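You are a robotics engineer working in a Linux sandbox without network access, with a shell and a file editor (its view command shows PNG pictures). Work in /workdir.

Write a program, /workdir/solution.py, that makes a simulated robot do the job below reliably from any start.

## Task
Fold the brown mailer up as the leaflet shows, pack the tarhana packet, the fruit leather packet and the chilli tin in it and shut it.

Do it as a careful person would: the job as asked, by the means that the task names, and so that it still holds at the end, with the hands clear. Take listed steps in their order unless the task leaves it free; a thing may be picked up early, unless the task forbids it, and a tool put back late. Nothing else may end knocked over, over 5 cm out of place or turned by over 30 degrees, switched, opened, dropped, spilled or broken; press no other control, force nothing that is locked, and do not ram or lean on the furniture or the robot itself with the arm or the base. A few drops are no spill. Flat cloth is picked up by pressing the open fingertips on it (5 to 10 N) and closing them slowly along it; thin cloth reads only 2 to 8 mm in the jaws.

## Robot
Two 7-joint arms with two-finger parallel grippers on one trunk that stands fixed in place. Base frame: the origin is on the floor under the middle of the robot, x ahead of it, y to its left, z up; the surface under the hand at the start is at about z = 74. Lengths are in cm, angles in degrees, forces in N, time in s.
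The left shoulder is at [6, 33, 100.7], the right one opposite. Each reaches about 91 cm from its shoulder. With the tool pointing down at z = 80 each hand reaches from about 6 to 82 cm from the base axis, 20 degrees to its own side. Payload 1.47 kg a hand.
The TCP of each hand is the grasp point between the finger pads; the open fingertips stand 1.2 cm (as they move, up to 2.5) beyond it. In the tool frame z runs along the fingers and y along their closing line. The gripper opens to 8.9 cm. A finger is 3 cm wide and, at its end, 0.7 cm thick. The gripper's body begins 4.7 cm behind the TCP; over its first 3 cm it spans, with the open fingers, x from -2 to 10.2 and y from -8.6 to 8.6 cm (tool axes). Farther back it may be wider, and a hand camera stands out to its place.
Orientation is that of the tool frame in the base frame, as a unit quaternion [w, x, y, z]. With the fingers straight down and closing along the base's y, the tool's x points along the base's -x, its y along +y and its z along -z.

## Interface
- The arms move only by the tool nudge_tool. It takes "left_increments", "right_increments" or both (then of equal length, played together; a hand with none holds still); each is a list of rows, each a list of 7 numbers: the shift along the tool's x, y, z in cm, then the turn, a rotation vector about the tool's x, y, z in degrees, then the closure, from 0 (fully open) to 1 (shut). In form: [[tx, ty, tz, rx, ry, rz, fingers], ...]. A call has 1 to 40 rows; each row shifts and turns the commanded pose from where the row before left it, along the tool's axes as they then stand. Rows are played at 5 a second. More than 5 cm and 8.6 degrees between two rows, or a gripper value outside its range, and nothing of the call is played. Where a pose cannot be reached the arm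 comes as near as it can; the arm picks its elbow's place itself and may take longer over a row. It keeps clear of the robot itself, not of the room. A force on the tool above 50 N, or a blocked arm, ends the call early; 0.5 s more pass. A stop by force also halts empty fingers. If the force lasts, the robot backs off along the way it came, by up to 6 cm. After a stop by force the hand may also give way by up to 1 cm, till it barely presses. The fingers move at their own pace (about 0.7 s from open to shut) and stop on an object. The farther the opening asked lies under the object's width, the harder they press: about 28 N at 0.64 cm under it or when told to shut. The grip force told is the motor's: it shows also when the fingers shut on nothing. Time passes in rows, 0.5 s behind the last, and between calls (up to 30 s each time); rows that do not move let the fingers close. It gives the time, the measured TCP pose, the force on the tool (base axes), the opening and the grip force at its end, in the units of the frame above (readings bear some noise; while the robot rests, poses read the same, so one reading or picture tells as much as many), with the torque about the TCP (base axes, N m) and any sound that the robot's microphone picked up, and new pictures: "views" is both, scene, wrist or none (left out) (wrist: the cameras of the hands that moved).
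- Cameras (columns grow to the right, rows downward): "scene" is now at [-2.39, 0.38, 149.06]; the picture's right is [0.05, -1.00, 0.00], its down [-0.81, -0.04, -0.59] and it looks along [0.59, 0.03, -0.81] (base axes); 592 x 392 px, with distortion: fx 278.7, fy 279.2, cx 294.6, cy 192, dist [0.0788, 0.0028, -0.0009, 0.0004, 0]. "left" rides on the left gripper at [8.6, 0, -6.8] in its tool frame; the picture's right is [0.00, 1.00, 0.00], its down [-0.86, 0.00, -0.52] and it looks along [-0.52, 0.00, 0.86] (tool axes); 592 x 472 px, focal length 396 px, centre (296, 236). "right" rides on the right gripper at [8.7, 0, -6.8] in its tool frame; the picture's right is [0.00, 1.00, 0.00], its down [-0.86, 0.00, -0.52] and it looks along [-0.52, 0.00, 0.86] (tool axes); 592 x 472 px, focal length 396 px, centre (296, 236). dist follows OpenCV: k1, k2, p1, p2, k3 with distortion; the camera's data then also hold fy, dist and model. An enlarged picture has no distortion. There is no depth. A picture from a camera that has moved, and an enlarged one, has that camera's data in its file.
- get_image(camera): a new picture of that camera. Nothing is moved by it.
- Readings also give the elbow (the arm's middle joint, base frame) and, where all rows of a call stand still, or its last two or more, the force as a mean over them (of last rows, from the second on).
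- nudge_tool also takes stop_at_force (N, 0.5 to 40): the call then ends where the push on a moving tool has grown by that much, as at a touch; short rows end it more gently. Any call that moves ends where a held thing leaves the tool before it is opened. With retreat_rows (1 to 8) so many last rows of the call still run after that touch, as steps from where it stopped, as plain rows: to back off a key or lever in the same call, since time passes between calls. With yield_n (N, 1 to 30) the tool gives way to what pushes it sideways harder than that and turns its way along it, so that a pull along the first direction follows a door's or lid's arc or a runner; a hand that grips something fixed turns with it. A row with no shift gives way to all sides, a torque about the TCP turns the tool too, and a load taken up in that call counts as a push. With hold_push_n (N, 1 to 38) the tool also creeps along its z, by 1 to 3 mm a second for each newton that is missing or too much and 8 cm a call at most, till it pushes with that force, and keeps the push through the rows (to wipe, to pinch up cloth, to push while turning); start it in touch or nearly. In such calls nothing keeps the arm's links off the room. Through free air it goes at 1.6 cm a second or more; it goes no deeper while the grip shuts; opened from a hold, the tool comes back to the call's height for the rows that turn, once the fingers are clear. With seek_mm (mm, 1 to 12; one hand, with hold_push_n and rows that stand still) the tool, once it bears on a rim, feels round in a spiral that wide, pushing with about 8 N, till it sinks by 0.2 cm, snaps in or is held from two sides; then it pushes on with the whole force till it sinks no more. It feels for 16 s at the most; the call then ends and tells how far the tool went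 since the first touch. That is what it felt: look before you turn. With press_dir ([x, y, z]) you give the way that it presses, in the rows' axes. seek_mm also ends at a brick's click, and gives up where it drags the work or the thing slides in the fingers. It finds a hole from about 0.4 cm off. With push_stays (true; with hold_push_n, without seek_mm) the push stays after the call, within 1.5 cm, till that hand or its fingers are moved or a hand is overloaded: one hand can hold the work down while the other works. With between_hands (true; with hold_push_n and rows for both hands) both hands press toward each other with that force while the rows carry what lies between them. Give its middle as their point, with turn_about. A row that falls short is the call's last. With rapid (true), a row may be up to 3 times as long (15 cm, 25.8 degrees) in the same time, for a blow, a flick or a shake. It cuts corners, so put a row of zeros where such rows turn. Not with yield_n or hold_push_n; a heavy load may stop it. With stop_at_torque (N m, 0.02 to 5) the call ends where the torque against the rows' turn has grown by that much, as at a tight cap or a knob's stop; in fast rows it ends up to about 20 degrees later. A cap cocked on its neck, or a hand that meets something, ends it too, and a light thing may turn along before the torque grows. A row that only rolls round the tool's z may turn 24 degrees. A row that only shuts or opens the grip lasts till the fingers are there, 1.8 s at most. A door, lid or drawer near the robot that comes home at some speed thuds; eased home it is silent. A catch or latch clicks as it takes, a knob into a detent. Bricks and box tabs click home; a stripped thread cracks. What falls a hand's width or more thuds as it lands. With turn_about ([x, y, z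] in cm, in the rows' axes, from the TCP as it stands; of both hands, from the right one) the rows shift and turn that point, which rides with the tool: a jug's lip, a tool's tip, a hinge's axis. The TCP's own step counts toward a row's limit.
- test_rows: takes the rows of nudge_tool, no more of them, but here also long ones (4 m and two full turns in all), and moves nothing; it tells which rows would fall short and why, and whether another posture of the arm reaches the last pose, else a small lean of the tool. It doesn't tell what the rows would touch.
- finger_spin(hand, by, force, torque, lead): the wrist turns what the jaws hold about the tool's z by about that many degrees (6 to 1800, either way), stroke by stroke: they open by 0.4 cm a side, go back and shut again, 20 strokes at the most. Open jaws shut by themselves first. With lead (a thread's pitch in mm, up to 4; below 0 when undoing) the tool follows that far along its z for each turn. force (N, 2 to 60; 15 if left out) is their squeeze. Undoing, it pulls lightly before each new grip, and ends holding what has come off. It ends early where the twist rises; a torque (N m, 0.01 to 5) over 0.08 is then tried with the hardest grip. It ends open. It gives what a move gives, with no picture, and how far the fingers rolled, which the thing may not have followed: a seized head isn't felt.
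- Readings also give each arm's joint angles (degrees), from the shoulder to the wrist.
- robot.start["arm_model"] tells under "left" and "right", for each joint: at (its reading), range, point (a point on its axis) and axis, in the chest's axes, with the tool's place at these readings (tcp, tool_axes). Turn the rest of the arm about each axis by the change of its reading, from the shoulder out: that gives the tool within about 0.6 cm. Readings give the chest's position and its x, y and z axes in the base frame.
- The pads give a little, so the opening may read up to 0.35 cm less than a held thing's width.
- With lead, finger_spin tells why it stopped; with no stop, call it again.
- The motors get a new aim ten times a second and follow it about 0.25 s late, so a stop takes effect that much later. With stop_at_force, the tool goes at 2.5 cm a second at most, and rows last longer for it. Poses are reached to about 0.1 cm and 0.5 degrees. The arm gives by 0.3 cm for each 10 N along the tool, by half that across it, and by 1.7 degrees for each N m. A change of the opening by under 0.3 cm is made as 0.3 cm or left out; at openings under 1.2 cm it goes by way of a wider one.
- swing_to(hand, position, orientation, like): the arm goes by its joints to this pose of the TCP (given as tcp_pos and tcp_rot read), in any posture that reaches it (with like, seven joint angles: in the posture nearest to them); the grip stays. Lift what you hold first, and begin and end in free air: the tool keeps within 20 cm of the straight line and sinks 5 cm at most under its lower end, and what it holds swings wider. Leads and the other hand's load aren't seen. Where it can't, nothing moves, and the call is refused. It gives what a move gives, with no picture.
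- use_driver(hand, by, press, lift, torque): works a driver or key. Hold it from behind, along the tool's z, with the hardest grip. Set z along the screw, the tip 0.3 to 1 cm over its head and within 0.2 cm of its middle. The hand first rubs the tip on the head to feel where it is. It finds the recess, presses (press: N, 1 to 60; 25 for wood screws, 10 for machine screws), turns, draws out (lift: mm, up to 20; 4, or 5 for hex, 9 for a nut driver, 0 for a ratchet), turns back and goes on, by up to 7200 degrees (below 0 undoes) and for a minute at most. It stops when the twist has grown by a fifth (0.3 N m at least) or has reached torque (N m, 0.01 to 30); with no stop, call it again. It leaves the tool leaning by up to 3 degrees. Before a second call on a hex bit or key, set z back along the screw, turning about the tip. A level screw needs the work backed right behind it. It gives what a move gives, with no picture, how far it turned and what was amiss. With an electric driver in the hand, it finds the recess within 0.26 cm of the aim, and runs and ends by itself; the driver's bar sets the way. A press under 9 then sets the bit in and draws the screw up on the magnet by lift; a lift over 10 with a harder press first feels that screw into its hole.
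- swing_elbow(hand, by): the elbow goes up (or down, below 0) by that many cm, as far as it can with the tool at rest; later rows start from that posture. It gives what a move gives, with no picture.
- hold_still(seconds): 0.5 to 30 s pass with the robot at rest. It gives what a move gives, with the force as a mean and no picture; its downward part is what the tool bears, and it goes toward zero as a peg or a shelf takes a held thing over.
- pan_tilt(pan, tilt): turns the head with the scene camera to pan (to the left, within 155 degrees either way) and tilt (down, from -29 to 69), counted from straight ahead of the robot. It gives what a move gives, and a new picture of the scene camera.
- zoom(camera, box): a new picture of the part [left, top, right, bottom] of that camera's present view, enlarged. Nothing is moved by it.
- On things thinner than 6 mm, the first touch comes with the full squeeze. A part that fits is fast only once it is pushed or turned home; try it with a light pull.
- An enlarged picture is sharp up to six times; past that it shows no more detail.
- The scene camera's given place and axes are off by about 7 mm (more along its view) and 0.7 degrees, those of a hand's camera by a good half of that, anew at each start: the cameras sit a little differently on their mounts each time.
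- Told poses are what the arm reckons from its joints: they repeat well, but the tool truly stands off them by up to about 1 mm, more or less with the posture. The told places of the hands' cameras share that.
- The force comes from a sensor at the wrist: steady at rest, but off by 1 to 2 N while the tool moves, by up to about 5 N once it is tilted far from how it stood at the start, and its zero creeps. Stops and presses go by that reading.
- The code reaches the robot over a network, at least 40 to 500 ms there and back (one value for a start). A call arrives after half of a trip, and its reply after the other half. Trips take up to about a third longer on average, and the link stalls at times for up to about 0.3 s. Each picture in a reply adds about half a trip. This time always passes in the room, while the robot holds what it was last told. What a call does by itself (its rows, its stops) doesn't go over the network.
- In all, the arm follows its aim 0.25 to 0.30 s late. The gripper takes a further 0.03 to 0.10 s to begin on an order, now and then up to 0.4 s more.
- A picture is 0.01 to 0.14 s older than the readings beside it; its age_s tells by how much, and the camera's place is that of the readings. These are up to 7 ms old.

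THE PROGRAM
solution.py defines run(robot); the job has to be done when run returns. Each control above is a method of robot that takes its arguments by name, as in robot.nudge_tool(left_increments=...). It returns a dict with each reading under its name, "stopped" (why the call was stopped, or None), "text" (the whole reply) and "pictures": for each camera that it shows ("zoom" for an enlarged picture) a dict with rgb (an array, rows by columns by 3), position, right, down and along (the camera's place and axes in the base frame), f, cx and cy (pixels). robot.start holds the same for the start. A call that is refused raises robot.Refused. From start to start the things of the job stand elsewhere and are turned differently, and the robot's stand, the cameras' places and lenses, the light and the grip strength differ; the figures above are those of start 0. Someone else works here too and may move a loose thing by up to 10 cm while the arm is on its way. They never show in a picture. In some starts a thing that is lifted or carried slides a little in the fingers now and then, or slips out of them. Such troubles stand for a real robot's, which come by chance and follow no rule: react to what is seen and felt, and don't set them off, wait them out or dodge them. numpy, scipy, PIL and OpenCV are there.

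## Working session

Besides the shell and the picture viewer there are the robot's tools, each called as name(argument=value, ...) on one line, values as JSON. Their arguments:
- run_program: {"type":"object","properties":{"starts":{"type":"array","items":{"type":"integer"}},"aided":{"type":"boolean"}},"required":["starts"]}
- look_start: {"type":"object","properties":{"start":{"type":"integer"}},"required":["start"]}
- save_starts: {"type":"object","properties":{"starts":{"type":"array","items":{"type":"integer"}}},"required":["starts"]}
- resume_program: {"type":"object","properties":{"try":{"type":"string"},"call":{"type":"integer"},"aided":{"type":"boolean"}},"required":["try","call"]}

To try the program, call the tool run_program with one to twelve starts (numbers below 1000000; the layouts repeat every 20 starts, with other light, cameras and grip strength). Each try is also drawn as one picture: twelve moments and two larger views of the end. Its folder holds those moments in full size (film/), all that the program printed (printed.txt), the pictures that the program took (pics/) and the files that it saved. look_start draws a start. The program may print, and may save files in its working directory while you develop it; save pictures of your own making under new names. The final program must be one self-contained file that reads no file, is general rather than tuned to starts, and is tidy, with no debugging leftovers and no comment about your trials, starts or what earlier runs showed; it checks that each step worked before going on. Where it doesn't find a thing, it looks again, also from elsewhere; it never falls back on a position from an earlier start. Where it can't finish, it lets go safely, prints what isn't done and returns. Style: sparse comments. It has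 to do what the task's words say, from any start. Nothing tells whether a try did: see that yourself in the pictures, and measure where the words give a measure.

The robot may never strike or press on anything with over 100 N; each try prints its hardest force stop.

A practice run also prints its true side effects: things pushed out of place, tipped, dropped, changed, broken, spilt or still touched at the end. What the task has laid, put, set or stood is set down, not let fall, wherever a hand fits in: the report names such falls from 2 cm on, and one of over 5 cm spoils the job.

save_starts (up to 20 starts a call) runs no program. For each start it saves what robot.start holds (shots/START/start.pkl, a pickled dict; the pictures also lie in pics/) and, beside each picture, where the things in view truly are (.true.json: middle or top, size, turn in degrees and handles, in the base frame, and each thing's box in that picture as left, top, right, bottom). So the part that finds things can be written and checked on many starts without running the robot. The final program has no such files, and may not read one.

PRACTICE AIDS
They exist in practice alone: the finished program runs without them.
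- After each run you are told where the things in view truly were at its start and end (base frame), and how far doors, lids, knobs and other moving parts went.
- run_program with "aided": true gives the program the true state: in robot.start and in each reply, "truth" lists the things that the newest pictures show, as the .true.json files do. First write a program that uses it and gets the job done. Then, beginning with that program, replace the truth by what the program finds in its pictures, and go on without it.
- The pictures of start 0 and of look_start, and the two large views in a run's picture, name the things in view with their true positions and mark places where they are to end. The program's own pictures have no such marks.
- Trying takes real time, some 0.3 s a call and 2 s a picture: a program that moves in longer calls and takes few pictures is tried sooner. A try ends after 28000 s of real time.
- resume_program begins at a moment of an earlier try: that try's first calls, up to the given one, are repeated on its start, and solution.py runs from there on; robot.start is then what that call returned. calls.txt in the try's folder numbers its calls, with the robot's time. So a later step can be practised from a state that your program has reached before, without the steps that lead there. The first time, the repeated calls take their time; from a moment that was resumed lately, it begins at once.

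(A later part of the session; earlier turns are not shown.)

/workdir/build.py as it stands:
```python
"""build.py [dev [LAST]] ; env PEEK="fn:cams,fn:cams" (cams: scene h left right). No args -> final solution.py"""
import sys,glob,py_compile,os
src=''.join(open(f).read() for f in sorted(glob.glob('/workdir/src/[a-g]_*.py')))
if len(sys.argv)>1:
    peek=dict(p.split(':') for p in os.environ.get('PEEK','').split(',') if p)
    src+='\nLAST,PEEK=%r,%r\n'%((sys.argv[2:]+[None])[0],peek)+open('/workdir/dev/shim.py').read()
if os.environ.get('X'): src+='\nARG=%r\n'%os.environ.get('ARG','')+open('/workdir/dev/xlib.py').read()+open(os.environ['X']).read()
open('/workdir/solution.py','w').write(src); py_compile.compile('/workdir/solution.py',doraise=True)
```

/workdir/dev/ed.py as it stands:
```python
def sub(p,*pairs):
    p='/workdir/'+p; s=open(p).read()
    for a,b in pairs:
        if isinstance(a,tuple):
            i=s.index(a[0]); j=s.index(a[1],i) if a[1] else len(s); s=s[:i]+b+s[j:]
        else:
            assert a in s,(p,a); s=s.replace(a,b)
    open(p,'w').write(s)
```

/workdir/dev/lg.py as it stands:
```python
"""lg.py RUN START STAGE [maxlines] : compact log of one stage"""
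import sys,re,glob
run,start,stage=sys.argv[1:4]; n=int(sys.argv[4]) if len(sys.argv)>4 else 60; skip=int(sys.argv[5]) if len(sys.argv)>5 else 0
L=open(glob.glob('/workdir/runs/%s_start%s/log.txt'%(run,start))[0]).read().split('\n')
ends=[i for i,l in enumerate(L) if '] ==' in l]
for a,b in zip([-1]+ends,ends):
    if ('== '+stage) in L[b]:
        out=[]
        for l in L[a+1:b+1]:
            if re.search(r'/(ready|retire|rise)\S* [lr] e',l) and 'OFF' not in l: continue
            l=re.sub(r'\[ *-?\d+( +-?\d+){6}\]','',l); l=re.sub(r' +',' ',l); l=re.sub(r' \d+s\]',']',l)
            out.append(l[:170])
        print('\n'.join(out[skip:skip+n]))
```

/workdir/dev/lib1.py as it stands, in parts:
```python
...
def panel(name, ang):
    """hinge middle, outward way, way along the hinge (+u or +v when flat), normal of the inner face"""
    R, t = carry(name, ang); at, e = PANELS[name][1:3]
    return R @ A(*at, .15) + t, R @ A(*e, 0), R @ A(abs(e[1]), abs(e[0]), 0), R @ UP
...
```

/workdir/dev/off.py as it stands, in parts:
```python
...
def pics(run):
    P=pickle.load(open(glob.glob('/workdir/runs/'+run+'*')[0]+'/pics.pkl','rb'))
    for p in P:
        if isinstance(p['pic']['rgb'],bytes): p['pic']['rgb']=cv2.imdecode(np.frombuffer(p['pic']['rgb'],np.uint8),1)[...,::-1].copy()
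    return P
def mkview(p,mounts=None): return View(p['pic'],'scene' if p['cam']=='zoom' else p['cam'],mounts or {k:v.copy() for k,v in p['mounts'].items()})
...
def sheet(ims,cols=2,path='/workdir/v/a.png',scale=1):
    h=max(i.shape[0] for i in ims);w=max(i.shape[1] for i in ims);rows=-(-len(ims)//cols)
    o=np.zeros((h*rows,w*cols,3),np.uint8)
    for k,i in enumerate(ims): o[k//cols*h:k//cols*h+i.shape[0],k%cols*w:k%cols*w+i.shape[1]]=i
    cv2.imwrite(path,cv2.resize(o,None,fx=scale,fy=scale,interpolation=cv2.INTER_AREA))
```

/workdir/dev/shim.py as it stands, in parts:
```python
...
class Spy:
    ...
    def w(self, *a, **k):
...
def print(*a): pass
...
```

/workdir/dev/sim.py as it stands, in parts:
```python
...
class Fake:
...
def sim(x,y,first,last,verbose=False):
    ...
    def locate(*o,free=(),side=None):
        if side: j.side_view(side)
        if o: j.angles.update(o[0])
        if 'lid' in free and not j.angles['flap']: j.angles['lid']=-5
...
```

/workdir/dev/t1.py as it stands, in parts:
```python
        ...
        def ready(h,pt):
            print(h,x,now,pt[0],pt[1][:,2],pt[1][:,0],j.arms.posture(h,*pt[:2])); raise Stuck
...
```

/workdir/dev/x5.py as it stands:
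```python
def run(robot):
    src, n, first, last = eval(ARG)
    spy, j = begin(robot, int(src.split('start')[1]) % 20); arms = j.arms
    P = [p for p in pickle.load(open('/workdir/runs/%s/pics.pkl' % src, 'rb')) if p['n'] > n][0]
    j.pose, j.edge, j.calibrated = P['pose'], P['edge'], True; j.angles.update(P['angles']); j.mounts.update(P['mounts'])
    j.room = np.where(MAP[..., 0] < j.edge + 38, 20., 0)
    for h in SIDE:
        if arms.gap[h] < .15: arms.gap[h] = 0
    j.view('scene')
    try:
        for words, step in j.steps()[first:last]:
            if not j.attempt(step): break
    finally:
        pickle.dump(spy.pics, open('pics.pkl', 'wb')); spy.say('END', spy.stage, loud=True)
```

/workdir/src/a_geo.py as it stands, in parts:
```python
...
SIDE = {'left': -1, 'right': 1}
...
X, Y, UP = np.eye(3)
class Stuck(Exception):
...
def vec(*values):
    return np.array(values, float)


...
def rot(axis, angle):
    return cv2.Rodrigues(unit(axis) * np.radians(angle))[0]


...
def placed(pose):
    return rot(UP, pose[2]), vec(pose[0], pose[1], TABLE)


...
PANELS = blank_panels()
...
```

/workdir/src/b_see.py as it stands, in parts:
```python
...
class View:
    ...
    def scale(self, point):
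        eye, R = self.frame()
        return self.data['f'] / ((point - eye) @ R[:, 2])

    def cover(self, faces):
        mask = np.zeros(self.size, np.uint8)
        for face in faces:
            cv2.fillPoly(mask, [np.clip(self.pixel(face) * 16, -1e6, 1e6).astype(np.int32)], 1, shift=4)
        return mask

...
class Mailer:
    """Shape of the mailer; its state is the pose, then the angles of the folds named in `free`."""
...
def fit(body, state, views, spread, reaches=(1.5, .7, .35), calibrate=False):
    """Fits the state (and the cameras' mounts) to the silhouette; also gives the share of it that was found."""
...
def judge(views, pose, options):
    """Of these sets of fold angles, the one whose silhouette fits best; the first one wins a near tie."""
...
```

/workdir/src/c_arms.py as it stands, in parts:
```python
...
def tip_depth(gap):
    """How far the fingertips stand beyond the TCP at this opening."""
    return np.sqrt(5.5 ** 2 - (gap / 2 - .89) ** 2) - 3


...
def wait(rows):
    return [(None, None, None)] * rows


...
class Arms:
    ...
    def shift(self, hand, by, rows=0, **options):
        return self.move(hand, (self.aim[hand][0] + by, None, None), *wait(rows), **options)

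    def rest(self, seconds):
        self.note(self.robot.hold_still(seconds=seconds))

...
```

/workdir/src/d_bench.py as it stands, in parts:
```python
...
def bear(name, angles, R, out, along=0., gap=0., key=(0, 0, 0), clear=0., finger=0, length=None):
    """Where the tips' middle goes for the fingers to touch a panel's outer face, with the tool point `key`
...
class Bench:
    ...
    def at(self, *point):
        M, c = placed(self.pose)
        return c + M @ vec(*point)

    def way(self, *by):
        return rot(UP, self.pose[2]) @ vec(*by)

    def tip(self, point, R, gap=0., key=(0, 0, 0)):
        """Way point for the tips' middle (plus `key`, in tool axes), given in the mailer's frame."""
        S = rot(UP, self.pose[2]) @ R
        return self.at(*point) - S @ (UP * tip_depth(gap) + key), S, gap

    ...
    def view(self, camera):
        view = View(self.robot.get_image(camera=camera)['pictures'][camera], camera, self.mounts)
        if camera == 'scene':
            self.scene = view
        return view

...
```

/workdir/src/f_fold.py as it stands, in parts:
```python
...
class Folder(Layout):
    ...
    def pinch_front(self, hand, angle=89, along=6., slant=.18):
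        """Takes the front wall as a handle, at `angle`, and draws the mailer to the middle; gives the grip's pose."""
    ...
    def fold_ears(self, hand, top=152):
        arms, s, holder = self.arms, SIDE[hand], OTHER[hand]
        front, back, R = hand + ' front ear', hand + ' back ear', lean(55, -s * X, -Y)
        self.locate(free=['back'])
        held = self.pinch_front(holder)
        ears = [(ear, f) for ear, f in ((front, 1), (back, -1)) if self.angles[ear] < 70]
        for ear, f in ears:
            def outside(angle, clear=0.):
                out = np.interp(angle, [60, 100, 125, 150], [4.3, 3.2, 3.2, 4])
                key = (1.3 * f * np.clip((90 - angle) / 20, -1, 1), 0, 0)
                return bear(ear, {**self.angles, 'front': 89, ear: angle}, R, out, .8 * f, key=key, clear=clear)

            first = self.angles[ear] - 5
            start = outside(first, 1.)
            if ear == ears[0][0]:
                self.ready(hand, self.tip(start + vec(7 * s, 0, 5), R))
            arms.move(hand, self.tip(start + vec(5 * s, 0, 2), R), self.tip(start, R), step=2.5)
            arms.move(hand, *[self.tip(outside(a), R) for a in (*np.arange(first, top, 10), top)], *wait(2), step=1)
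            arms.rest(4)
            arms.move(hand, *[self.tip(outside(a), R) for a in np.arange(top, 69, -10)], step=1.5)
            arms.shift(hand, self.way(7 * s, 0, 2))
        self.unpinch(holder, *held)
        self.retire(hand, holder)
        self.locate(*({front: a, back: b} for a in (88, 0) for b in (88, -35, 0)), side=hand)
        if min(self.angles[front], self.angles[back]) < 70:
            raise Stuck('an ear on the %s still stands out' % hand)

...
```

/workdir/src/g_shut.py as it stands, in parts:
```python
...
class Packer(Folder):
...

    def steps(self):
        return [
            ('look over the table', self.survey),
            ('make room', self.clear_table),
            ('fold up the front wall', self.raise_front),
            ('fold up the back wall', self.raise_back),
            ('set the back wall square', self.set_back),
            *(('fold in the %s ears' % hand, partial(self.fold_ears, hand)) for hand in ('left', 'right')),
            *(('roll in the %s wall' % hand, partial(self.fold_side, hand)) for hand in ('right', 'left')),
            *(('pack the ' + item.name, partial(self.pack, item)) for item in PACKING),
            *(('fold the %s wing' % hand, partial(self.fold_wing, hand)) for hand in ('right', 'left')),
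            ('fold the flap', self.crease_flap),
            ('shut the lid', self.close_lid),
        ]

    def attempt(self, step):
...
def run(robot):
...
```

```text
truly, at the start (base frame, cm): brown mailer middle [69.1, -6.6, 74.1], turned 120.0 degrees; tarhana packet middle [48.2, 31.5, 75.4], turned -71.0 degrees; brown mailer inside top [68.8, -6.8, 74.3], turned 120.0 degrees; fruit leather packet middle [70.7, 34.9, 75.0], turned 178.0 degrees; chilli tin middle [60.0, -33.3, 75.5], turned -8.0 degrees; brown mailer tuck flap middle [46.5, -19.5, 74.1], turned to -0.0 degrees (shut 90.0, open 0.0); brown mailer lid middle [53.8, -15.3, 74.1], turned to -0.0 degrees (shut 90.0, open 0.0); brown mailer right lid wing middle [48.6, -6.5, 74.1], turned to 0.0 degrees (shut 90.0, open 0.0); brown mailer left lid wing middle [58.7, -24.3, 74.1], turned to 0.0 degrees (shut 90.0, open 0.0); brown mailer back wall middle [61.4, -11.0, 74.1], turned to -0.0 degrees (shut 90.0, open 0.0); brown mailer right back ear middle [55.7, -0.7, 74.1], turned to 0.0 degrees (shut 90.0, open 0.0); brown mailer left back ear middle [67.3, -21.1, 74.1], turned to 0.0 degrees (shut 90.0, open 0.0); brown mailer right outer wall middle [63.1, 3.9, 74.1], turned to 0.0 degrees (shut 90.0, open 0.0); brown mailer right inner wall middle [60.1, 9.3, 74.1], turned to 0.0 degrees (shut 90.0, open 0.0); brown mailer right wall top middle [61.6, 6.6, 74.1], turned to 0.0 degrees (shut 90.0, open 0.0); brown mailer left outer wall middle [75.1, -17.1, 74.1], turned to 0.0 degrees (shut 90.0, open 0.0)
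truly, at the end (base frame, cm): brown mailer middle [46.0, 0.0, 74.1], turned -91.0 degrees; fruit leather packet middle [46.7, 2.4, 78.1], turned -1.0 degrees; brown mailer right wall top middle [45.8, -9.0, 79.7], turned to 87.4 degrees (shut 90.0, open 0.0); brown mailer right outer wall middle [45.8, -9.4, 76.9], turned to 89.5 degrees (shut 90.0, open 0.0); brown mailer right lid wing middle [45.8, -8.1, 77.4], turned to 91.7 degrees (shut 90.0, open 0.0); brown mailer right inner wall middle [45.8, -8.6, 77.0], turned to 91.8 degrees (shut 90.0, open 0.0); brown mailer right front ear middle [42.4, -8.9, 76.8], turned to 89.5 degrees (shut 90.0, open 0.0); brown mailer left wall top middle [46.2, 9.0, 79.7], turned to 85.6 degrees (shut 90.0, open 0.0); brown mailer lid middle [46.0, 0.0, 79.4], turned to 90.9 degrees (shut 90.0, open 0.0); brown mailer left outer wall middle [46.2, 9.3, 76.9], turned to 89.5 degrees (shut 90.0, open 0.0); brown mailer left front ear middle [42.7, 9.1, 76.8], turned to 89.5 degrees (shut 90.0, open 0.0); brown mailer left lid wing middle [46.1, 8.2, 77.4], turned to 89.9 degrees (shut 90.0, open 0.0); brown mailer left inner wall middle [46.2, 8.6, 77.0], turned to 93.6 degrees (shut 90.0, open 0.0); brown mailer back wall middle [52.1, -0.1, 76.9], turned to 91.3 degrees (shut 90.0, open 0.0); brown mailer tuck flap middle [40.1, 0.1, 76.8], turned to 88.6 degrees (shut 90.0, open 0.0); brown mailer front wall middle [39.8, 0.1, 76.9], turned to 89.1 degrees (shut 90.0, open 0.0)
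truly, parts that move: brown mailer tuck flap turns from 90 (shut) to 0 (open) degrees: -0 at the start, -1.4 to 107.7 on the way, 88.6 at the end; brown mailer lid turns from 90 (shut) to 0 (open) degrees: -0 at the start, -37.1 to 90.9 on the way, 90.9 at the end; brown mailer right lid wing turns from 90 (shut) to 0 (open) degrees: 0 at the start, 0 to 157.3 on the way, 91.7 at the end; brown mailer left lid wing turns from 90 (shut) to 0 (open) degrees: 0 at the start, 0 to 154.4 on the way, 89.9 at the end; brown mailer back wall turns from 90 (shut) to 0 (open) degrees: -0 at the start, -0 to 157.8 on the way, 91.3 at the end; brown mailer right back ear turns from 90 (shut) to 0 (open) degrees: 0 at the start, -63.8 to 145.4 on the way, 89.5 at the end; brown mailer left back ear turns from 90 (shut) to 0 (open) degrees: 0 at the start, -63.8 to 140 on the way, 89.5 at the end; brown mailer right outer wall turns from 90 (shut) to 0 (open) degrees: 0 at the start, 0 to 90.5 on the way, 89.5 at the end
[511 981s] END close_lid

start 371: the program ran to its end; ended at 1096 s after 560 calls; force stops 0; side effects: none; picture: runs/075_start371/film.png
truly, at the start (base frame, cm): brown mailer middle [66.7, 9.8, 74.1], turned 65.0 degrees; tarhana packet middle [62.8, 37.6, 75.4], turned -151.0 degrees; brown mailer inside top [66.3, 9.9, 74.3], turned 65.0 degrees; fruit leather packet middle [83.5, 41.2, 75.0], turned 130.0 degrees; chilli tin middle [77.0, -17.3, 75.5], turned 127.0 degrees; brown mailer left inner wall middle [58.9, -6.7, 74.1], turned to 0.0 degrees (shut 90.0, open 0.0); brown mailer left back ear middle [53.7, 2.9, 74.1], turned to 0.0 degrees (shut 90.0, open 0.0); brown mailer left wall top middle [60.2, -4.0, 74.1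], turned to 0.0 degrees (shut 90.0, open 0.0); brown mailer right lid wing middle [55.0, 26.6, 74.1], turned to 0.0 degrees (shut 90.0, open 0.0); brown mailer left lid wing middle [46.2, 8.2, 74.1], turned to 0.0 degrees (shut 90.0, open 0.0); brown mailer left outer wall middle [61.5, -1.2, 74.1], turned to 0.0 degrees (shut 90.0, open 0.0); brown mailer tuck flap middle [43.2, 20.9, 74.1], turned to -0.0 degrees (shut 90.0, open 0.0); brown mailer right back ear middle [63.8, 24.1, 74.1], turned to 0.0 degrees (shut 90.0, open 0.0); brown mailer lid middle [50.8, 17.3, 74.1], turned to -0.0 degrees (shut 90.0, open 0.0); brown mailer left front ear middle [69.6, -4.6, 74.1], turned to -0.0 degrees (shut 90.0, open 0.0); brown mailer back wall middle [58.6, 13.6, 74.1], turned to -0.0 degrees (shut 90.0, open 0.0)
truly, at the end (base frame, cm): brown mailer middle [55.5, 0.0, 74.1], turned -93.0 degrees; fruit leather packet middle [56.4, 2.3, 78.1], turned -2.0 degrees; brown mailer right wall top middle [55.1, -9.0, 79.7], turned to 85.7 degrees (shut 90.0, open 0.0); brown mailer right outer wall middle [55.0, -9.3, 76.9], turned to 89.5 degrees (shut 90.0, open 0.0); brown mailer right lid wing middle [55.0, -8.1, 77.4], turned to 92.6 degrees (shut 90.0, open 0.0); brown mailer right inner wall middle [55.1, -8.6, 77.0], turned to 93.6 degrees (shut 90.0, open 0.0); brown mailer right front ear middle [51.6, -8.8, 76.8], turned to 89.5 degrees (shut 90.0, open 0.0); brown mailer left wall top middle [55.8, 9.0, 79.7], turned to 88.1 degrees (shut 90.0, open 0.0); brown mailer lid middle [55.5, 0.0, 79.4], turned to 90.9 degrees (shut 90.0, open 0.0); brown mailer left front ear middle [52.4, 9.2, 76.8], turned to 89.5 degrees (shut 90.0, open 0.0); brown mailer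 left outer wall middle [55.9, 9.4, 76.9], turned to 89.5 degrees (shut 90.0, open 0.0); brown mailer left lid wing middle [55.8, 8.2, 77.4], turned to 91.7 degrees (shut 90.0, open 0.0); brown mailer left inner wall middle [55.8, 8.7, 77.0], turned to 91.2 degrees (shut 90.0, open 0.0); brown mailer back wall middle [61.5, -0.2, 76.9], turned to 91.3 degrees (shut 90.0, open 0.0); brown mailer tuck flap middle [49.6, 0.3, 76.8], turned to 88.6 degrees (shut 90.0, open 0.0); brown mailer front wall middle [49.3, 0.3, 76.9], turned to 89.1 degrees (shut 90.0, open 0.0)
truly, parts that move: brown mailer left inner wall turns from 90 (shut) to 0 (open) degrees: 0 at the start, 0 to 108.2 on the way, 91.2 at the end; brown mailer left back ear turns from 90 (shut) to 0 (open) degrees: 0 at the start, -61.8 to 137.8 on the way, 89.5 at the end; brown mailer left wall top turns from 90 (shut) to 0 (open) degrees: 0 at the start, 0 to 99.4 on the way, 88.1 at the end; brown mailer right lid wing turns from 90 (shut) to 0 (open) degrees: 0 at the start, 0 to 158 on the way, 92.6 at the end; brown mailer left lid wing turns from 90 (shut) to 0 (open) degrees: 0 at the start, 0 to 157.5 on the way, 91.7 at the end; brown mailer left outer wall turns from 90 (shut) to 0 (open) degrees: 0 at the start, -0.1 to 90.5 on the way, 89.5 at the end; brown mailer tuck flap turns from 90 (shut) to 0 (open) degrees: -0 at the start, -0.9 to 108.2 on the way, 88.6 at the end; brown mailer right back ear turns from 90 (shut) to 0 (open) degrees: 0 at the start, -61.8 to 142.4 on the way, 89.5 at the end
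[426 845s] FAILED pack tarhana packet Stuck('the tarhana packet slipped out of the fingers') fetch:1407/check_load:864
[560 1095s] END close_lid

start 391: the program ran to its end; ended at 1095 s after 506 calls; force stops 0; side effects: none; picture: runs/075_start391/film.png
truly, at the start (base frame, cm): brown mailer middle [66.7, 9.8, 74.1], turned 65.0 degrees; tarhana packet middle [62.8, 37.6, 75.4], turned -151.0 degrees; brown mailer inside top [66.3, 9.9, 74.3], turned 65.0 degrees; fruit leather packet middle [83.5, 41.2, 75.0], turned 130.0 degrees; chilli tin middle [77.0, -17.3, 75.5], turned 127.0 degrees; brown mailer tuck flap middle [43.2, 20.9, 74.1], turned to -0.0 degrees (shut 90.0, open 0.0); brown mailer right lid wing middle [55.0, 26.6, 74.1], turned to 0.0 degrees (shut 90.0, open 0.0); brown mailer left lid wing middle [46.2, 8.2, 74.1], turned to 0.0 degrees (shut 90.0, open 0.0); brown mailer left back ear middle [53.7, 2.9, 74.1], turned to 0.0 degrees (shut 90.0, open 0.0); brown mailer lid middle [50.8, 17.3, 74.1], turned to -0.0 degrees (shut 90.0, open 0.0); brown mailer left inner wall middle [58.9, -6.7, 74.1], turned to 0.0 degrees (shut 90.0, open 0.0); brown mailer left wall top middle [60.2, -4.0, 74.1], turned to 0.0 degrees (shut 90.0, open 0.0); brown mailer left outer wall middle [61.5, -1.2, 74.1], turned to 0.0 degrees (shut 90.0, open 0.0); brown mailer right back ear middle [63.8, 24.1, 74.1], turned to 0.0 degrees (shut 90.0, open 0.0); brown mailer back wall middle [58.6, 13.6, 74.1], turned to -0.0 degrees (shut 90.0, open 0.0)
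truly, at the end (base frame, cm): brown mailer middle [55.8, 0.5, 74.1], turned -91.0 degrees; fruit leather packet middle [56.7, 2.7, 78.1], turned -2.0 degrees; brown mailer right wall top middle [55.6, -8.6, 79.7], turned to 85.5 degrees (shut 90.0, open 0.0); brown mailer right outer wall middle [55.6, -8.9, 76.9], turned to 89.5 degrees (shut 90.0, open 0.0); brown mailer right lid wing middle [55.6, -7.7, 77.4], turned to 89.6 degrees (shut 90.0, open 0.0); brown mailer right inner wall middle [55.6, -8.2, 77.0], turned to 93.7 degrees (shut 90.0, open 0.0); brown mailer right front ear middle [52.1, -8.5, 76.8], turned to 89.5 degrees (shut 90.0, open 0.0); brown mailer left wall top middle [56.1, 9.5, 79.7], turned to 87.8 degrees (shut 90.0, open 0.0); brown mailer lid middle [55.9, 0.5, 79.4], turned to 90.9 degrees (shut 90.0, open 0.0); brown mailer left front ear middle [52.6, 9.6, 76.8], turned to 89.5 degrees (shut 90.0, open 0.0); brown mailer left outer wall middle [56.1, 9.8, 76.9], turned to 89.5 degrees (shut 90.0, open 0.0); brown mailer left lid wing middle [56.0, 8.6, 77.4], turned to 92.2 degrees (shut 90.0, open 0.0); brown mailer left inner wall middle [56.1, 9.1, 77.0], turned to 91.4 degrees (shut 90.0, open 0.0); brown mailer back wall middle [61.9, 0.3, 76.9], turned to 91.3 degrees (shut 90.0, open 0.0); brown mailer tuck flap middle [49.9, 0.6, 76.8], turned to 88.7 degrees (shut 90.0, open 0.0); brown mailer front wall middle [49.6, 0.6, 76.9], turned to 89.1 degrees (shut 90.0, open 0.0)
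truly, parts that move: brown mailer tuck flap turns from 90 (shut) to 0 (open) degrees: -0 at the start, -0.6 to 107.4 on the way, 88.7 at the end; brown mailer right lid wing turns from 90 (shut) to 0 (open) degrees: 0 at the start, 0 to 153.4 on the way, 89.6 at the end; brown mailer left lid wing turns from 90 (shut) to 0 (open) degrees: 0 at the start, 0 to 157.8 on the way, 92.2 at the end; brown mailer left back ear turns from 90 (shut) to 0 (open) degrees: 0 at the start, -61.1 to 140.3 on the way, 89.5 at the end; brown mailer lid turns from 90 (shut) to 0 (open) degrees: -0 at the start, -37.5 to 90.9 on the way, 90.9 at the end; brown mailer left inner wall turns from 90 (shut) to 0 (open) degrees: 0 at the start, 0 to 107.6 on the way, 91.4 at the end; brown mailer left wall top turns from 90 (shut) to 0 (open) degrees: 0 at the start, 0 to 99.2 on the way, 87.8 at the end; brown mailer left outer wall turns from 90 (shut) to 0 (open) degrees: 0 at the start, -0.1 to 90.5 on the way, 89.5 at the end
[506 1094s] END close_lid

start 376: the program ran to its end; ended at 1075 s after 505 calls; force stops 0; side effects: none; picture: runs/075_start376/film.png
truly, at the start (base frame, cm): brown mailer middle [63.0, -11.8, 74.1], turned 59.0 degrees; tarhana packet middle [51.4, 18.2, 75.4], turned 99.0 degrees; brown mailer inside top [62.6, -11.6, 74.3], turned 59.0 degrees; fruit leather packet middle [68.6, 22.6, 75.0], turned 139.0 degrees; chilli tin middle [64.0, -38.2, 75.5], turned -82.0 degrees; brown mailer right lid wing middle [52.9, 6.1, 74.1], turned to 0.0 degrees (shut 90.0, open 0.0); brown mailer tuck flap middle [40.6, 1.5, 74.1], turned to -0.0 degrees (shut 90.0, open 0.0); brown mailer lid middle [47.8, -2.8, 74.1], turned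 to -0.0 degrees (shut 90.0, open 0.0); brown mailer left back ear middle [49.5, -17.4, 74.1], turned to 0.0 degrees (shut 90.0, open 0.0); brown mailer left lid wing middle [42.5, -11.5, 74.1], turned to 0.0 degrees (shut 90.0, open 0.0); brown mailer right back ear middle [61.4, 2.8, 74.1], turned to 0.0 degrees (shut 90.0, open 0.0); brown mailer left inner wall middle [53.7, -27.5, 74.1], turned to 0.0 degrees (shut 90.0, open 0.0); brown mailer left wall top middle [55.3, -24.9, 74.1], turned to 0.0 degrees (shut 90.0, open 0.0); brown mailer left outer wall middle [56.8, -22.2, 74.1], turned to 0.0 degrees (shut 90.0, open 0.0); brown mailer back wall middle [55.3, -7.2, 74.1], turned to -0.0 degrees (shut 90.0, open 0.0); brown mailer right wall top middle [70.7, 1.3, 74.1], turned to 0.0 degrees (shut 90.0, open 0.0)
truly, at the end (base frame, cm): brown mailer middle [51.4, 0.3, 74.1], turned -92.0 degrees; fruit leather packet middle [52.2, 2.5, 78.1], turned -2.0 degrees; brown mailer right wall top middle [51.1, -8.7, 79.7], turned to 85.0 degrees (shut 90.0, open 0.0); brown mailer right outer wall middle [51.1, -9.0, 76.9], turned to 89.5 degrees (shut 90.0, open 0.0); brown mailer right lid wing middle [51.1, -7.8, 77.4], turned to 92.3 degrees (shut 90.0, open 0.0); brown mailer right inner wall middle [51.1, -8.3, 77.0], turned to 94.2 degrees (shut 90.0, open 0.0); brown mailer right front ear middle [47.7, -8.6, 76.8], turned to 89.5 degrees (shut 90.0, open 0.0); brown mailer left wall top middle [51.7, 9.3, 79.7], turned to 89.9 degrees (shut 90.0, open 0.0); brown mailer lid middle [51.4, 0.3, 79.4], turned to 90.9 degrees (shut 90.0, open 0.0); brown mailer left outer wall middle [51.7, 9.7, 76.9], turned to 89.5 degrees (shut 90.0, open 0.0);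 brown mailer left front ear middle [48.2, 9.4, 76.8], turned to 89.5 degrees (shut 90.0, open 0.0); brown mailer left lid wing middle [51.6, 8.5, 77.4], turned to 90.2 degrees (shut 90.0, open 0.0); brown mailer left inner wall middle [51.6, 9.0, 76.9], turned to 89.4 degrees (shut 90.0, open 0.0); brown mailer back wall middle [57.5, 0.1, 76.9], turned to 91.2 degrees (shut 90.0, open 0.0); brown mailer tuck flap middle [45.5, 0.5, 76.8], turned to 88.6 degrees (shut 90.0, open 0.0); brown mailer front wall middle [45.2, 0.5, 76.9], turned to 89.2 degrees (shut 90.0, open 0.0)
truly, parts that move: brown mailer right lid wing turns from 90 (shut) to 0 (open) degrees: 0 at the start, 0 to 158.1 on the way, 92.3 at the end; brown mailer tuck flap turns from 90 (shut) to 0 (open) degrees: -0 at the start, -0.7 to 107.3 on the way, 88.6 at the end; brown mailer lid turns from 90 (shut) to 0 (open) degrees: -0 at the start, -37.1 to 90.9 on the way, 90.9 at the end; brown mailer left back ear turns from 90 (shut) to 0 (open) degrees: 0 at the start, -59 to 141.9 on the way, 89.5 at the end; brown mailer left lid wing turns from 90 (shut) to 0 (open) degrees: 0 at the start, 0 to 155.2 on the way, 90.2 at the end; brown mailer right back ear turns from 90 (shut) to 0 (open) degrees: 0 at the start, -59 to 144.4 on the way, 89.5 at the end; brown mailer left inner wall turns from 90 (shut) to 0 (open) degrees: 0 at the start, 0 to 109.5 on the way, 89.4 at the end; brown mailer left wall top turns from 90 (shut) to 0 (open) degrees: 0 at the start, 0 to 98.5 on the way, 89.9 at the end
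[46 90s] FAILED clear_table Stuck('the fruit leather packet slipped out of the fingers') park:922/check_load:864
[505 1073s] END close_lid
```

```bash
cd /workdir; grep -E "locate|FAILED|==" runs/075_start358/log.txt | sed -n 12,32p | cut -c1-130; python3 dev/lg.py 075 358 "fold_ears right" 40; python3 - <<'EOF'
exec(open('/workdir/dev/off.py').read())
P=[p for p in pics('075_start358') if p['stage'] in('fold_ears right','fold_side right') and p['cam']!='scene']
print([(p['n'],p['cam'],p['fn']) for p in P])
sheet([p['pic']['rgb'][...,::-1] for p in P[:3]+P[-1:]],2)
EOF
```

```text
[152 286s] locate pose [ 45.7   0.5 -92. ] (B63 lid0) F=81
[152 286s] == raise_back True pose [ 45.7   0.5 -92. ] (B63 lid0) F=81
[153 286s] locate pose [ 45.7   0.4 -92. ] (B63 lid0) F=81
[173 340s] locate pose [ 46.    0.5 -91.4] (B98 lid0) F=81 lbe=-35 rbe=-35
[173 340s] == set_back True pose [ 46.    0.5 -91.4] (B98 lid0) F=81 lbe=-35 rbe=-35
[174 340s] locate pose [ 46.    0.5 -91.4] (B98 lid0) F=81 lbe=-35 rbe=-35
[203 408s] locate pose [ 46.3   0.  -89.1] (B98 lid0) F=81 lfe=88 lbe=88 rbe=-35
[203 408s] == fold_ears left True pose [ 46.3   0.  -89.1] (B98 lid0) F=81 lfe=88 lbe=88 rbe=-35
[204 408s] locate pose [ 46.3   0.  -89.1] (B85 lid0) F=81 lfe=88 lbe=88 rbe=-35
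[233 473s] locate pose [ 46.6   0.  -89.5] (B85 lid0) F=81 lfe=88 lbe=88 rfe=88 rbe=88
[233 473s] == fold_ears right True pose [ 46.6   0.  -89.5] (B85 lid0) F=81 lfe=88 lbe=88 rfe=88 rbe=88
[234 473s] locate pose [ 46.6   0.  -89.5] (B85 lid0) F=81 lfe=88 lbe=88 rfe=88 rbe=88
[266 544s] locate pose [ 46.6   0.3 -89.2] (B85 lid0) F=81 lfe=88 lbe=88 rfe=88 rbe=88 ro=90 rt=90 ri=90
[266 544s] == fold_side right True pose [ 46.6   0.3 -89.2] (B91 lid0) F=90 lfe=88 lbe=88 rfe=88 rbe=88 ro=90 rt=90 ri=90
[267 544s] locate pose [ 46.6   0.3 -89.3] (B91 lid0) F=90 lfe=88 lbe=88 rfe=88 rbe=88 ro=90 rt=90 ri=90
[299 619s] locate pose [ 46.3  -0.  -89.5] (B91 lid0) F=90 lfe=88 lbe=88 lo=90 lt=90 li=90 rfe=88 rbe=88 ro=90 rt=90 ri=90
[299 619s] == fold_side left True pose [ 46.3  -0.  -89.5] (B91 lid0) F=90 lfe=88 lbe=88 lo=90 lt=90 li=90 rfe=88 rbe=88 ro=90 rt=
[300 619s] locate pose [ 46.4   0.  -89.4] (B91 lid0) F=90 lfe=88 lbe=88 lo=90 lt=90 li=90 rfe=88 rbe=88 ro=90 rt=90 ri=90
[329 668s] locate pose [ 46.3   0.1 -89.4] (B91 lid0) F=90 lfe=88 lbe=88 lo=90 lt=90 li=90 rfe=88 rbe=88 ro=90 rt=90 ri=90
[330 668s] == pack chilli tin True pose [ 46.3   0.1 -89.4] (B91 lid0) F=90 lfe=88 lbe=88 lo=90 lt=90 li=90 rfe=88 rbe=88 ro=90 rt
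[331 668s] locate pose [ 46.3   0.1 -89.4] (B91 lid0) F=90 lfe=88 lbe=88 lo=90 lt=90 li=90 rfe=88 rbe=88 ro=90 rt=90 ri=90
[204] locate pose [ 46.3 0. -89.1] (B85 lid0) F=81 lfe=88 lbe=88 rbe=-35
[209] fold_ears/pinch_front l e [ 0. 0.1 -0. ] F [-0.6 0.1 0.4] o 3.96 0.0 
[210] fold_ears/pinch_front l e [-0. 0.1 -0. ] F [-0.4 0.2 -0.1] o 0.28 25.3 
[211] fold_ears/pinch_front l e [-0. -0. 0.] F [0. 0.3 0.2] o 0.28 25.6 
[215] fold_ears r e [-0.1 -0. -0. ] F [-0.4 -0.3 -0.2] o 0.0 22.7 
[216] fold_ears r e [-0. 0. -0.1] F [ 0.3 -0.2 0.2] o 0.0 22.9 
[218] fold_ears r e [-0.1 -0. -0.2] F [-0.6 -0.2 0.1] o 0.0 23.2 
[219] fold_ears r e [-0. 0.1 -0.1] F [-0.7 -0.1 0.1] o 0.0 22.4 
[220] fold_ears r e [-0. -0. -0.2] F [-0.6 -1. 0.1] o 0.0 22.6 
[221] fold_ears r e [-0.1 0. -0.1] F [-0.5 -0.3 -0.1] o 0.0 22.8 
[223] fold_ears r e [-0. 0. -0.1] F [-0.5 0. 0.2] o 0.0 22.3 
[224] fold_ears r e [-0.1 0. -0. ] F [-0.6 -0.2 0. ] o 0.0 23.7 
[225] fold_ears/unpinch l e [-0. 0. -0.1] F [-0.1 0.9 0.3] o 3.0 0.0 
[233] locate pose [ 46.6 0. -89.5] (B85 lid0) F=81 lfe=88 lbe=88 rfe=88 rbe=88
[233] == fold_ears right True pose [ 46.6 0. -89.5] (B85 lid0) F=81 lfe=88 lbe=88 rfe=88 rbe=88
[(204, 'zoom', 'fold_ears/locate/close_up'), (232, 'right', 'locate/side_view/view'), (233, 'zoom', 'fold_ears/locate/close_up'), (234, 'zoom', 'fold_side/locate/close_up'), (266, 'zoom', 'fold_side/locate/close_up')]
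```

View /workdir/v/a.png

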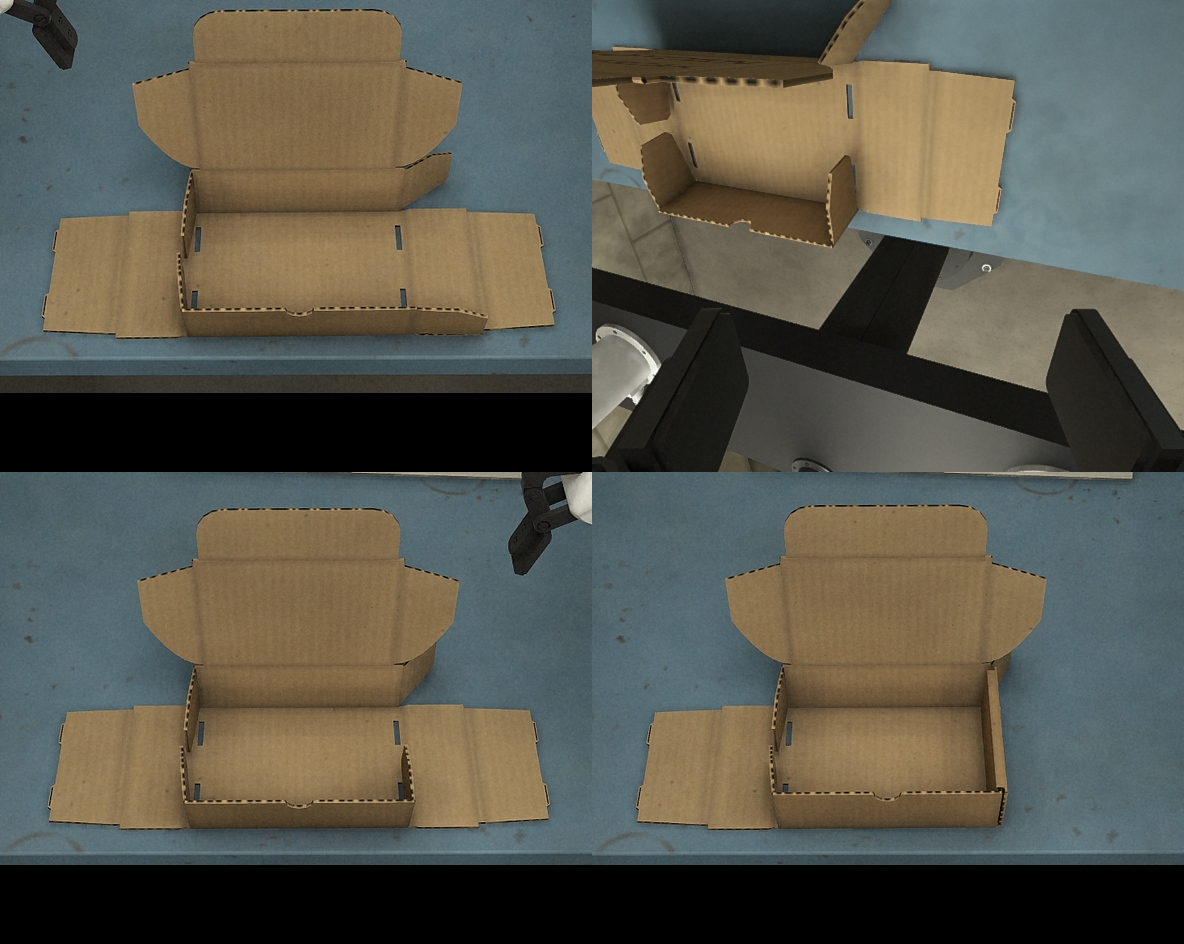

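```bash
cd /workdir && nproc && cat > dev/t3.py <<'EOF'
exec(open('/workdir/dev/off.py').read())
from multiprocessing import Pool
def wrong(views,pose,angles):
    faces = Mailer(angles).faces(pose)
    return sum(np.where(view.cover(faces), view.table, view.brown).sum() / view.scale(placed(pose)[1]) ** 2 for view in views)
def one(run):
    P=pics(run); o=run[:3]+run[9:]
    for hand in ('left','right'):
        Q=[p for p in P if p['stage']=='fold_ears '+hand and p['cam']!='scene']
        if len(Q)<3: continue
        nxt=[p for p in P if p['n']>Q[0]['n']][0]; back,front=hand+' back ear',hand+' front ear'
        a=nxt['angles']; v=mkview(Q[0]); A=judge([v],nxt['pose'],[{**a,back:b} for b in range(-75,1,5)])
        st,sh=fit(Mailer(A,['back',back]),[*nxt['pose'],a['back'],A[back]],[v],[2,2,5,15,15],(2.5,1.2,.6,.35))
        nxt=[p for p in P if p['n']>Q[-1]['n']][0]; vs=[mkview(Q[-1]),mkview(Q[-2])]; a=nxt['angles']
        w0=wrong(vs,nxt['pose'],{**a,back:88,front:88})
        o+=' | B%.0f e%.0f/%.0f'%(st[3],A[back],st[4])+' b '+' '.join('%.0f'%(wrong(vs,nxt['pose'],{**a,back:b,front:88})-w0) for b in(-80,-60,-40,0,30,55))+' f '+' '.join('%.0f'%(wrong(vs,nxt['pose'],{**a,back:88,front:b})-w0) for b in(-35,0,30,55))
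    return o
runs=sorted(d.split('/')[-1] for k in('067','068','071','075') for d in glob.glob('/workdir/runs/%s_*'%k))
with Pool(4) as p: print('\n'.join(p.map(one,runs)))
EOF
OMP_NUM_THREADS=1 python3 dev/t3.py
```

```text
2
067300 | B97 e-35/-34 b 18 15 13 10 4 1 f 23 19 7 1 | B82 e-35/-35 b 21 25 26 14 8 2 f 23 19 7 0
067301 | B95 e-30/-30 b 16 14 15 10 3 -0 f 26 18 6 0 | B84 e-30/-31 b 11 18 25 14 8 3 f 23 19 8 1
067302 | B95 e-35/-33 b 19 16 13 10 4 0 f 12 9 5 0 | B83 e-35/-32 b 19 24 28 15 9 4 f 11 9 4 0
067303
067304 | B97 e-35/-35 b 15 13 15 10 4 1 f 13 10 5 0 | B86 e-35/-36 b 20 22 25 15 9 4 f 13 10 5 0
067305 | B96 e-35/-34 b 18 16 14 11 5 1 f 11 8 4 0 | B82 e-35/-34 b 17 22 27 15 9 4 f 11 8 4 0
067306 | B95 e-35/-33 b 19 16 15 11 4 1 f 13 9 4 0 | B84 e-35/-33 b 16 20 27 15 9 3 f 12 9 4 0
067307 | B97 e-35/-34 b 18 15 14 11 5 1 f 12 9 5 0 | B85 e-35/-35 b 18 21 27 16 9 4 f 11 8 4 0
067308 | B95 e-35/-33 b 20 17 14 10 3 0 f 13 10 4 0 | B85 e-35/-32 b 12 17 25 15 9 4 f 10 8 4 0
067309 | B96 e-35/-34 b 16 14 14 10 3 0 f 23 19 7 0 | B85 e-35/-33 b 19 22 25 14 8 3 f 23 19 7 1
067310 | B96 e-35/-33 b 21 18 13 10 4 1 f 12 9 4 0 | B85 e-35/-33 b 15 19 25 14 8 3 f 11 9 4 0
067311 | B101 e-45/-46 b 18 14 9 10 3 0 f 10 7 4 0 | B90 e-45/-45 b 21 22 22 14 8 3 f 10 6 3 0
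068303 | B97 e-35/-37 b 17 14 12 9 3 0 f 25 18 7 1 | B83 e-35/-36 b 21 24 27 15 8 3 f 23 18 7 1
068312 | B95 e-30/-31 b 19 16 15 10 3 1 f 11 7 3 0 | B85 e-35/-33 b 13 18 23 13 7 2 f 9 7 3 0
068313 | B96 e-35/-34 b 19 16 14 11 4 1 f 24 18 7 1 | B84 e-35/-34 b 16 20 27 15 9 3 f 23 18 6 0
068314 | B96 e-35/-33 b 19 15 13 10 3 0 f 13 10 5 0 | B82 e-35/-33 b 16 21 28 17 10 5 f 12 9 4 0
068315 | B96 e-35/-34 b 20 17 14 10 4 1 f 12 9 4 0 | B83 e-35/-34 b 18 22 28 15 8 3 f 12 9 4 0
068316 | B96 e-35/-35 b 19 16 14 11 4 1 f 10 6 3 0 | B82 e-35/-34 b 14 22 27 16 10 4 f 9 6 3 0
068317 | B96 e-35/-35 b 16 13 14 10 3 0 f 24 19 7 0 | B86 e-35/-35 b 18 21 23 14 7 3 f 23 19 7 1
068318 | B95 e-30/-31 b 12 13 15 10 3 -0 f 13 11 5 0 | B85 e-30/-31 b 19 22 25 15 8 3 f 12 9 4 0
068319 | B96 e-35/-34 b 17 14 15 11 4 1 f 13 9 4 0 | B85 e-35/-35 b 22 25 27 15 8 3 f 11 9 4 -0
068334 | B97 e-35/-37 b 15 13 14 10 4 1 f 11 8 4 0 | B87 e-35/-36 b 15 18 21 13 7 3 f 8 6 4 0
068337 | B96 e-35/-34 b 15 13 14 10 3 0 f 24 19 7 0 | B84 e-35/-33 b 21 24 25 14 7 3 f 23 19 7 0
068338 | B95 e-30/-31 b 22 17 14 11 4 1 f 11 8 4 0 | B81 e-30/-31 b 16 22 29 16 9 4 f 11 10 5 0
071340 | B97 e-35/-35 b 18 15 13 10 3 1 f 23 18 7 0 | B82 e-35/-36 b 13 19 27 15 9 4 f 23 18 7 0
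071341 | B97 e-35/-37 b 21 17 12 10 4 1 f 23 19 7 0 | B85 e-35/-36 b 18 21 24 14 8 3 f 22 19 7 1
071342 | B96 e-35/-36 b 17 15 13 11 4 1 f 11 7 4 0 | B84 e-35/-35 b 11 16 25 14 8 3 f 12 9 4 0
071343 | B96 e-35/-35 b 20 16 11 10 3 0 f 25 19 7 0 | B84 e-35/-35 b 22 24 26 14 8 3 f 24 19 7 0
071344 | B98 e-40/-39 b 17 14 11 10 3 1 f 10 7 4 0 | B85 e-40/-38 b 21 23 26 14 8 3 f 9 6 3 0
071345 | B97 e-35/-36 b 19 16 14 11 4 1 f 12 9 4 0 | B85 e-35/-35 b 15 18 25 14 8 3 f 12 10 5 0
071346 | B95 e-35/-33 b 17 15 15 11 4 1 f 12 9 4 0 | B84 e-35/-32 b 14 18 25 14 8 3 f 13 10 5 0
071347 | B97 e-35/-37 b 18 15 13 10 3 0 f 11 8 4 0 | B83 e-35/-37 b 17 21 28 15 10 4 f 11 7 4 0
071348 | B96 e-35/-34 b 19 16 15 11 4 1 f 12 9 4 0 | B86 e-35/-35 b 17 20 25 13 7 2 f 12 10 5 0
071349 | B96 e-35/-35 b 19 15 13 10 3 0 f 23 19 7 1 | B84 e-35/-34 b 15 19 25 14 7 3 f 24 19 7 0
071350 | B96 e-35/-34 b 15 14 14 10 4 1 f 11 6 3 0 | B84 e-35/-33 b 11 19 23 15 9 4 f 7 5 3 -0
071351 | B95 e-30/-32 b 19 17 17 11 5 1 f 10 7 3 0 | B85 e-35/-32 b 19 22 26 15 9 3 f 11 7 4 0
075352 | B96 e-35/-33 b 17 15 15 10 3 0 f 13 10 4 0 | B85 e-35/-34 b 18 20 24 13 7 2 f 12 10 5 0
075353 | B96 e-35/-35 b 18 16 13 10 3 1 f 23 19 7 0 | B85 e-35/-35 b 20 23 25 14 7 3 f 23 19 7 1
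075354 | B97 e-35/-36 b 17 15 14 10 4 1 f 13 10 4 0 | B86 e-35/-36 b 16 20 25 15 8 4 f 11 9 4 0
075355 | B95 e-30/-31 b 22 17 14 10 4 0 f 11 8 4 0 | B82 e-30/-32 b 12 18 27 15 9 3 f 12 9 4 0
075356 | B96 e-35/-35 b 17 14 14 10 4 1 f 11 7 4 0 | B85 e-35/-35 b 17 21 26 15 9 4 f 10 6 3 0
075357 | B96 e-35/-33 b 18 16 14 10 3 0 f 24 19 7 0 | B82 e-35/-33 b 18 22 27 14 8 3 f 24 18 7 0
075358 | B98 e-40/-39 b 20 15 11 11 4 1 f 11 7 4 0 | B85 e-40/-39 b -3 -18 -3 8 4 1 f 12 10 5 0
075359 | B96 e-35/-34 b 18 15 14 11 4 1 f 12 9 5 0 | B83 e-35/-35 b 20 24 27 15 9 4 f 11 8 4 0
075370 | B96 e-35/-34 b 20 17 14 10 4 1 f 13 9 5 0 | B85 e-35/-34 b 17 21 25 14 8 3 f 11 9 4 0
075371 | B95 e-30/-31 b 18 16 16 11 4 0 f 11 8 4 0 | B84 e-35/-32 b 18 22 26 14 9 3 f 11 7 4 0
075376 | B95 e-30/-30 b 18 17 17 11 4 1 f 12 9 4 0 | B83 e-30/-30 b 14 19 27 14 9 3 f 11 9 5 0
075391 | B95 e-30/-31 b 17 16 17 12 5 1 f 10 7 3 0 | B84 e-35/-32 b 13 18 25 14 9 3 f 11 8 4 0
```

```bash
cd /workdir && python3 - <<'EOF'
import sys; sys.path.insert(0,'dev')
from ed import sub
sub('src/f_fold.py',("""        self.locate(free=['back'])
        held = self.pinch_front(holder)
""","""        self.locate({}, *({back: angle} for angle in (-25, -35, -45, -55)), free=['back'])
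        held = self.pinch_front(holder)
"""),
("""                return bear(ear, {**self.angles, 'front': 89, ear: angle}, R, out, .8 * f, key=key, clear=clear)

            first = self.angles[ear] - 5
""","""                angles = {**self.angles, 'front': 89, ear: max(angle, -35)}
                bent_back = panel(ear, {**angles, ear: angle})[1] - panel(ear, angles)[1]
                return bear(ear, angles, R, out, .8 * f, key=key, clear=clear) + PANELS[ear][3] * bent_back

            first = self.angles[ear] - 15
"""),
("""self.tip(start + vec(5 * s, 0, 2), R), self.tip(start, R), step=2.5)
            arms.move(hand, *[self.tip(outside(a), R) for a in (*np.arange(first, top, 10), top)], *wait(2), step=1)
            arms.rest(4)
            arms.move(hand, *[self.tip(outside(a), R) for a in np.arange(top, 69, -10)], step=1.5)
            arms.shift(hand, self.way(7 * s, 0, 2))
""","""self.tip((17 * s, start[1], start[2] + 2), R), *wait(1), self.tip(start, R), step=2.5)
            arms.move(hand, *[self.tip(outside(a), R) for a in (*np.arange(first, top, 10), top)], *wait(2), step=1)
            arms.rest(4)
            arms.move(hand, *[self.tip(outside(a), R) for a in np.arange(top, 69, -10)], step=1.5)
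            arms.shift(hand, self.way(7 * s, 0, 2))
"""),
("self.ready(hand, self.tip(start + vec(7 * s, 0, 5), R))","self.ready(hand, self.tip((20 * s, start[1], start[2] + 5), R))"),
("for a in (88, 0) for b in (88, -35, 0)), side=hand)","for a in (88, 25, 0, -35) for b in (88, 25, 0, -35, -55, -75)), side=hand)"))
EOF
cat > dev/t2.py <<'EOF'
exec(open('/workdir/dev/sim.py').read().split("def sim(")[0])
f=Fake()
for e in (-35,-75):
    j=Packer(f); j.pose=vec(46,0,-90); j.edge=38; j.angles.update({'back':85,'front':81,'right back ear':e,'right front ear':0 if e>-50 else 88})
    j.locate=j.unpinch=j.retire=lambda *a,**k:None; j.pinch_front=lambda h:(0,0)
    def move(h,*w,**k):
        print(' '.join(str(np.round((p+R[:,2]*tip_depth(g)-j.at(0,0,0))@rot(UP,-90),1)) for p,R,g in w[:8] if p is not None and R is not None))
    j.ready=move; j.arms.move=move; j.arms.rest=lambda s:0
    try: j.fold_ears('right')
    except Stuck: print()
EOF
python3 dev/t2.py
```

```text
[ 20.  -10.4   7.1]
[ 17.  -10.4   4.1] [ 12.  -10.4   2.1]
[12.2 -9.4  2.1] [13.  -8.4  2.1] [13.5 -7.5  2.1] [13.9 -6.6  2.1] [14.1 -5.6  2.1] [14.  -4.5  2.2] [13.3 -3.1  2.2] [12.5 -2.1  2.2]
[ 6.8 -3.2  2.2] [ 7.6 -3.2  2.2] [ 8.3 -3.5  2.2] [ 8.8 -3.8  2.2] [ 9.1 -4.   2.2] [ 9.2 -3.7  2.2] [ 9.3 -2.9  2.2] [10.2 -2.1  2.2]

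[17.  13.4  3.4] [ 8.1 13.4  1.4]
[ 8.7 12.6  1.5] [ 9.4 11.9  1.5] [10.5 11.1  1.6] [11.7 10.2  1.7] [12.6  9.2  1.8] [13.3  8.3  1.9] [13.8  7.3  1.9] [14.   6.3  2. ]
[6.7 3.4 2.5] [7.6 3.4 2.5] [8.3 3.7 2.5] [8.8 4.  2.5] [9.1 4.2 2.4] [9.1 3.8 2.4] [9.3 3.  2.4] [10.2  2.3  2.5]


[20.  14.7  6.3]
[17.  14.7  3.3] [ 4.5 14.7  1.3]
[ 5.1 13.9  1.4] [ 6.  13.8  1.4] [ 7.  13.5  1.4] [ 7.9 13.1  1.4] [ 8.7 12.6  1.5] [ 9.4 11.9  1.5] [10.5 11.1  1.6] [11.7 10.2  1.7]
[6.7 3.4 2.5] [7.6 3.4 2.5] [8.3 3.7 2.5] [8.8 4.  2.5] [9.1 4.2 2.4] [9.1 3.8 2.4] [9.3 3.  2.4] [10.2  2.3  2.5]
```

```bash
cd /workdir && python3 - <<'EOF'
import sys; sys.path.insert(0,'dev')
from ed import sub
sub('src/f_fold.py',("""                return bear(ear, angles, R, out, .8 * f, key=key, clear=clear) + PANELS[ear][3] * bent_back
""","""                u, v, w = bear(ear, angles, R, out, .8 * f, key=key, clear=clear) + PANELS[ear][3] * bent_back
                return vec(u, v, max(w, 1.7))
"""),("first = self.angles[ear] - 15","first = max(self.angles[ear] - 15, -80)"))
sub('src/g_shut.py',("""    def steps(self):
""","""    def check_wings(self):
        for hand in SIDE:
            self.locate({hand + ' wing': 90}, {hand + ' wing': 0})
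            if not self.angles[hand + ' wing']:
                raise Stuck('the %s wing has stayed outside' % hand)

    def steps(self):
"""),("""            ('shut the lid', self.close_lid),
""","""            ('shut the lid', self.close_lid),
            ('get the wings inside', self.check_wings),
"""))
EOF
cat > dev/x9.py <<'EOF'
EOF
python3 - <<'EOF'
s=open('/workdir/dev/x5.py').read().replace("    j.view('scene')\n","    j.view('scene'); j.angles['right back ear'] = -55\n")
open('/workdir/dev/x9.py','w').write(s)
EOF
X=dev/x9.py ARG="('075_start358',233,6,8)" python3 build.py dev
```

```text
(no output)
```

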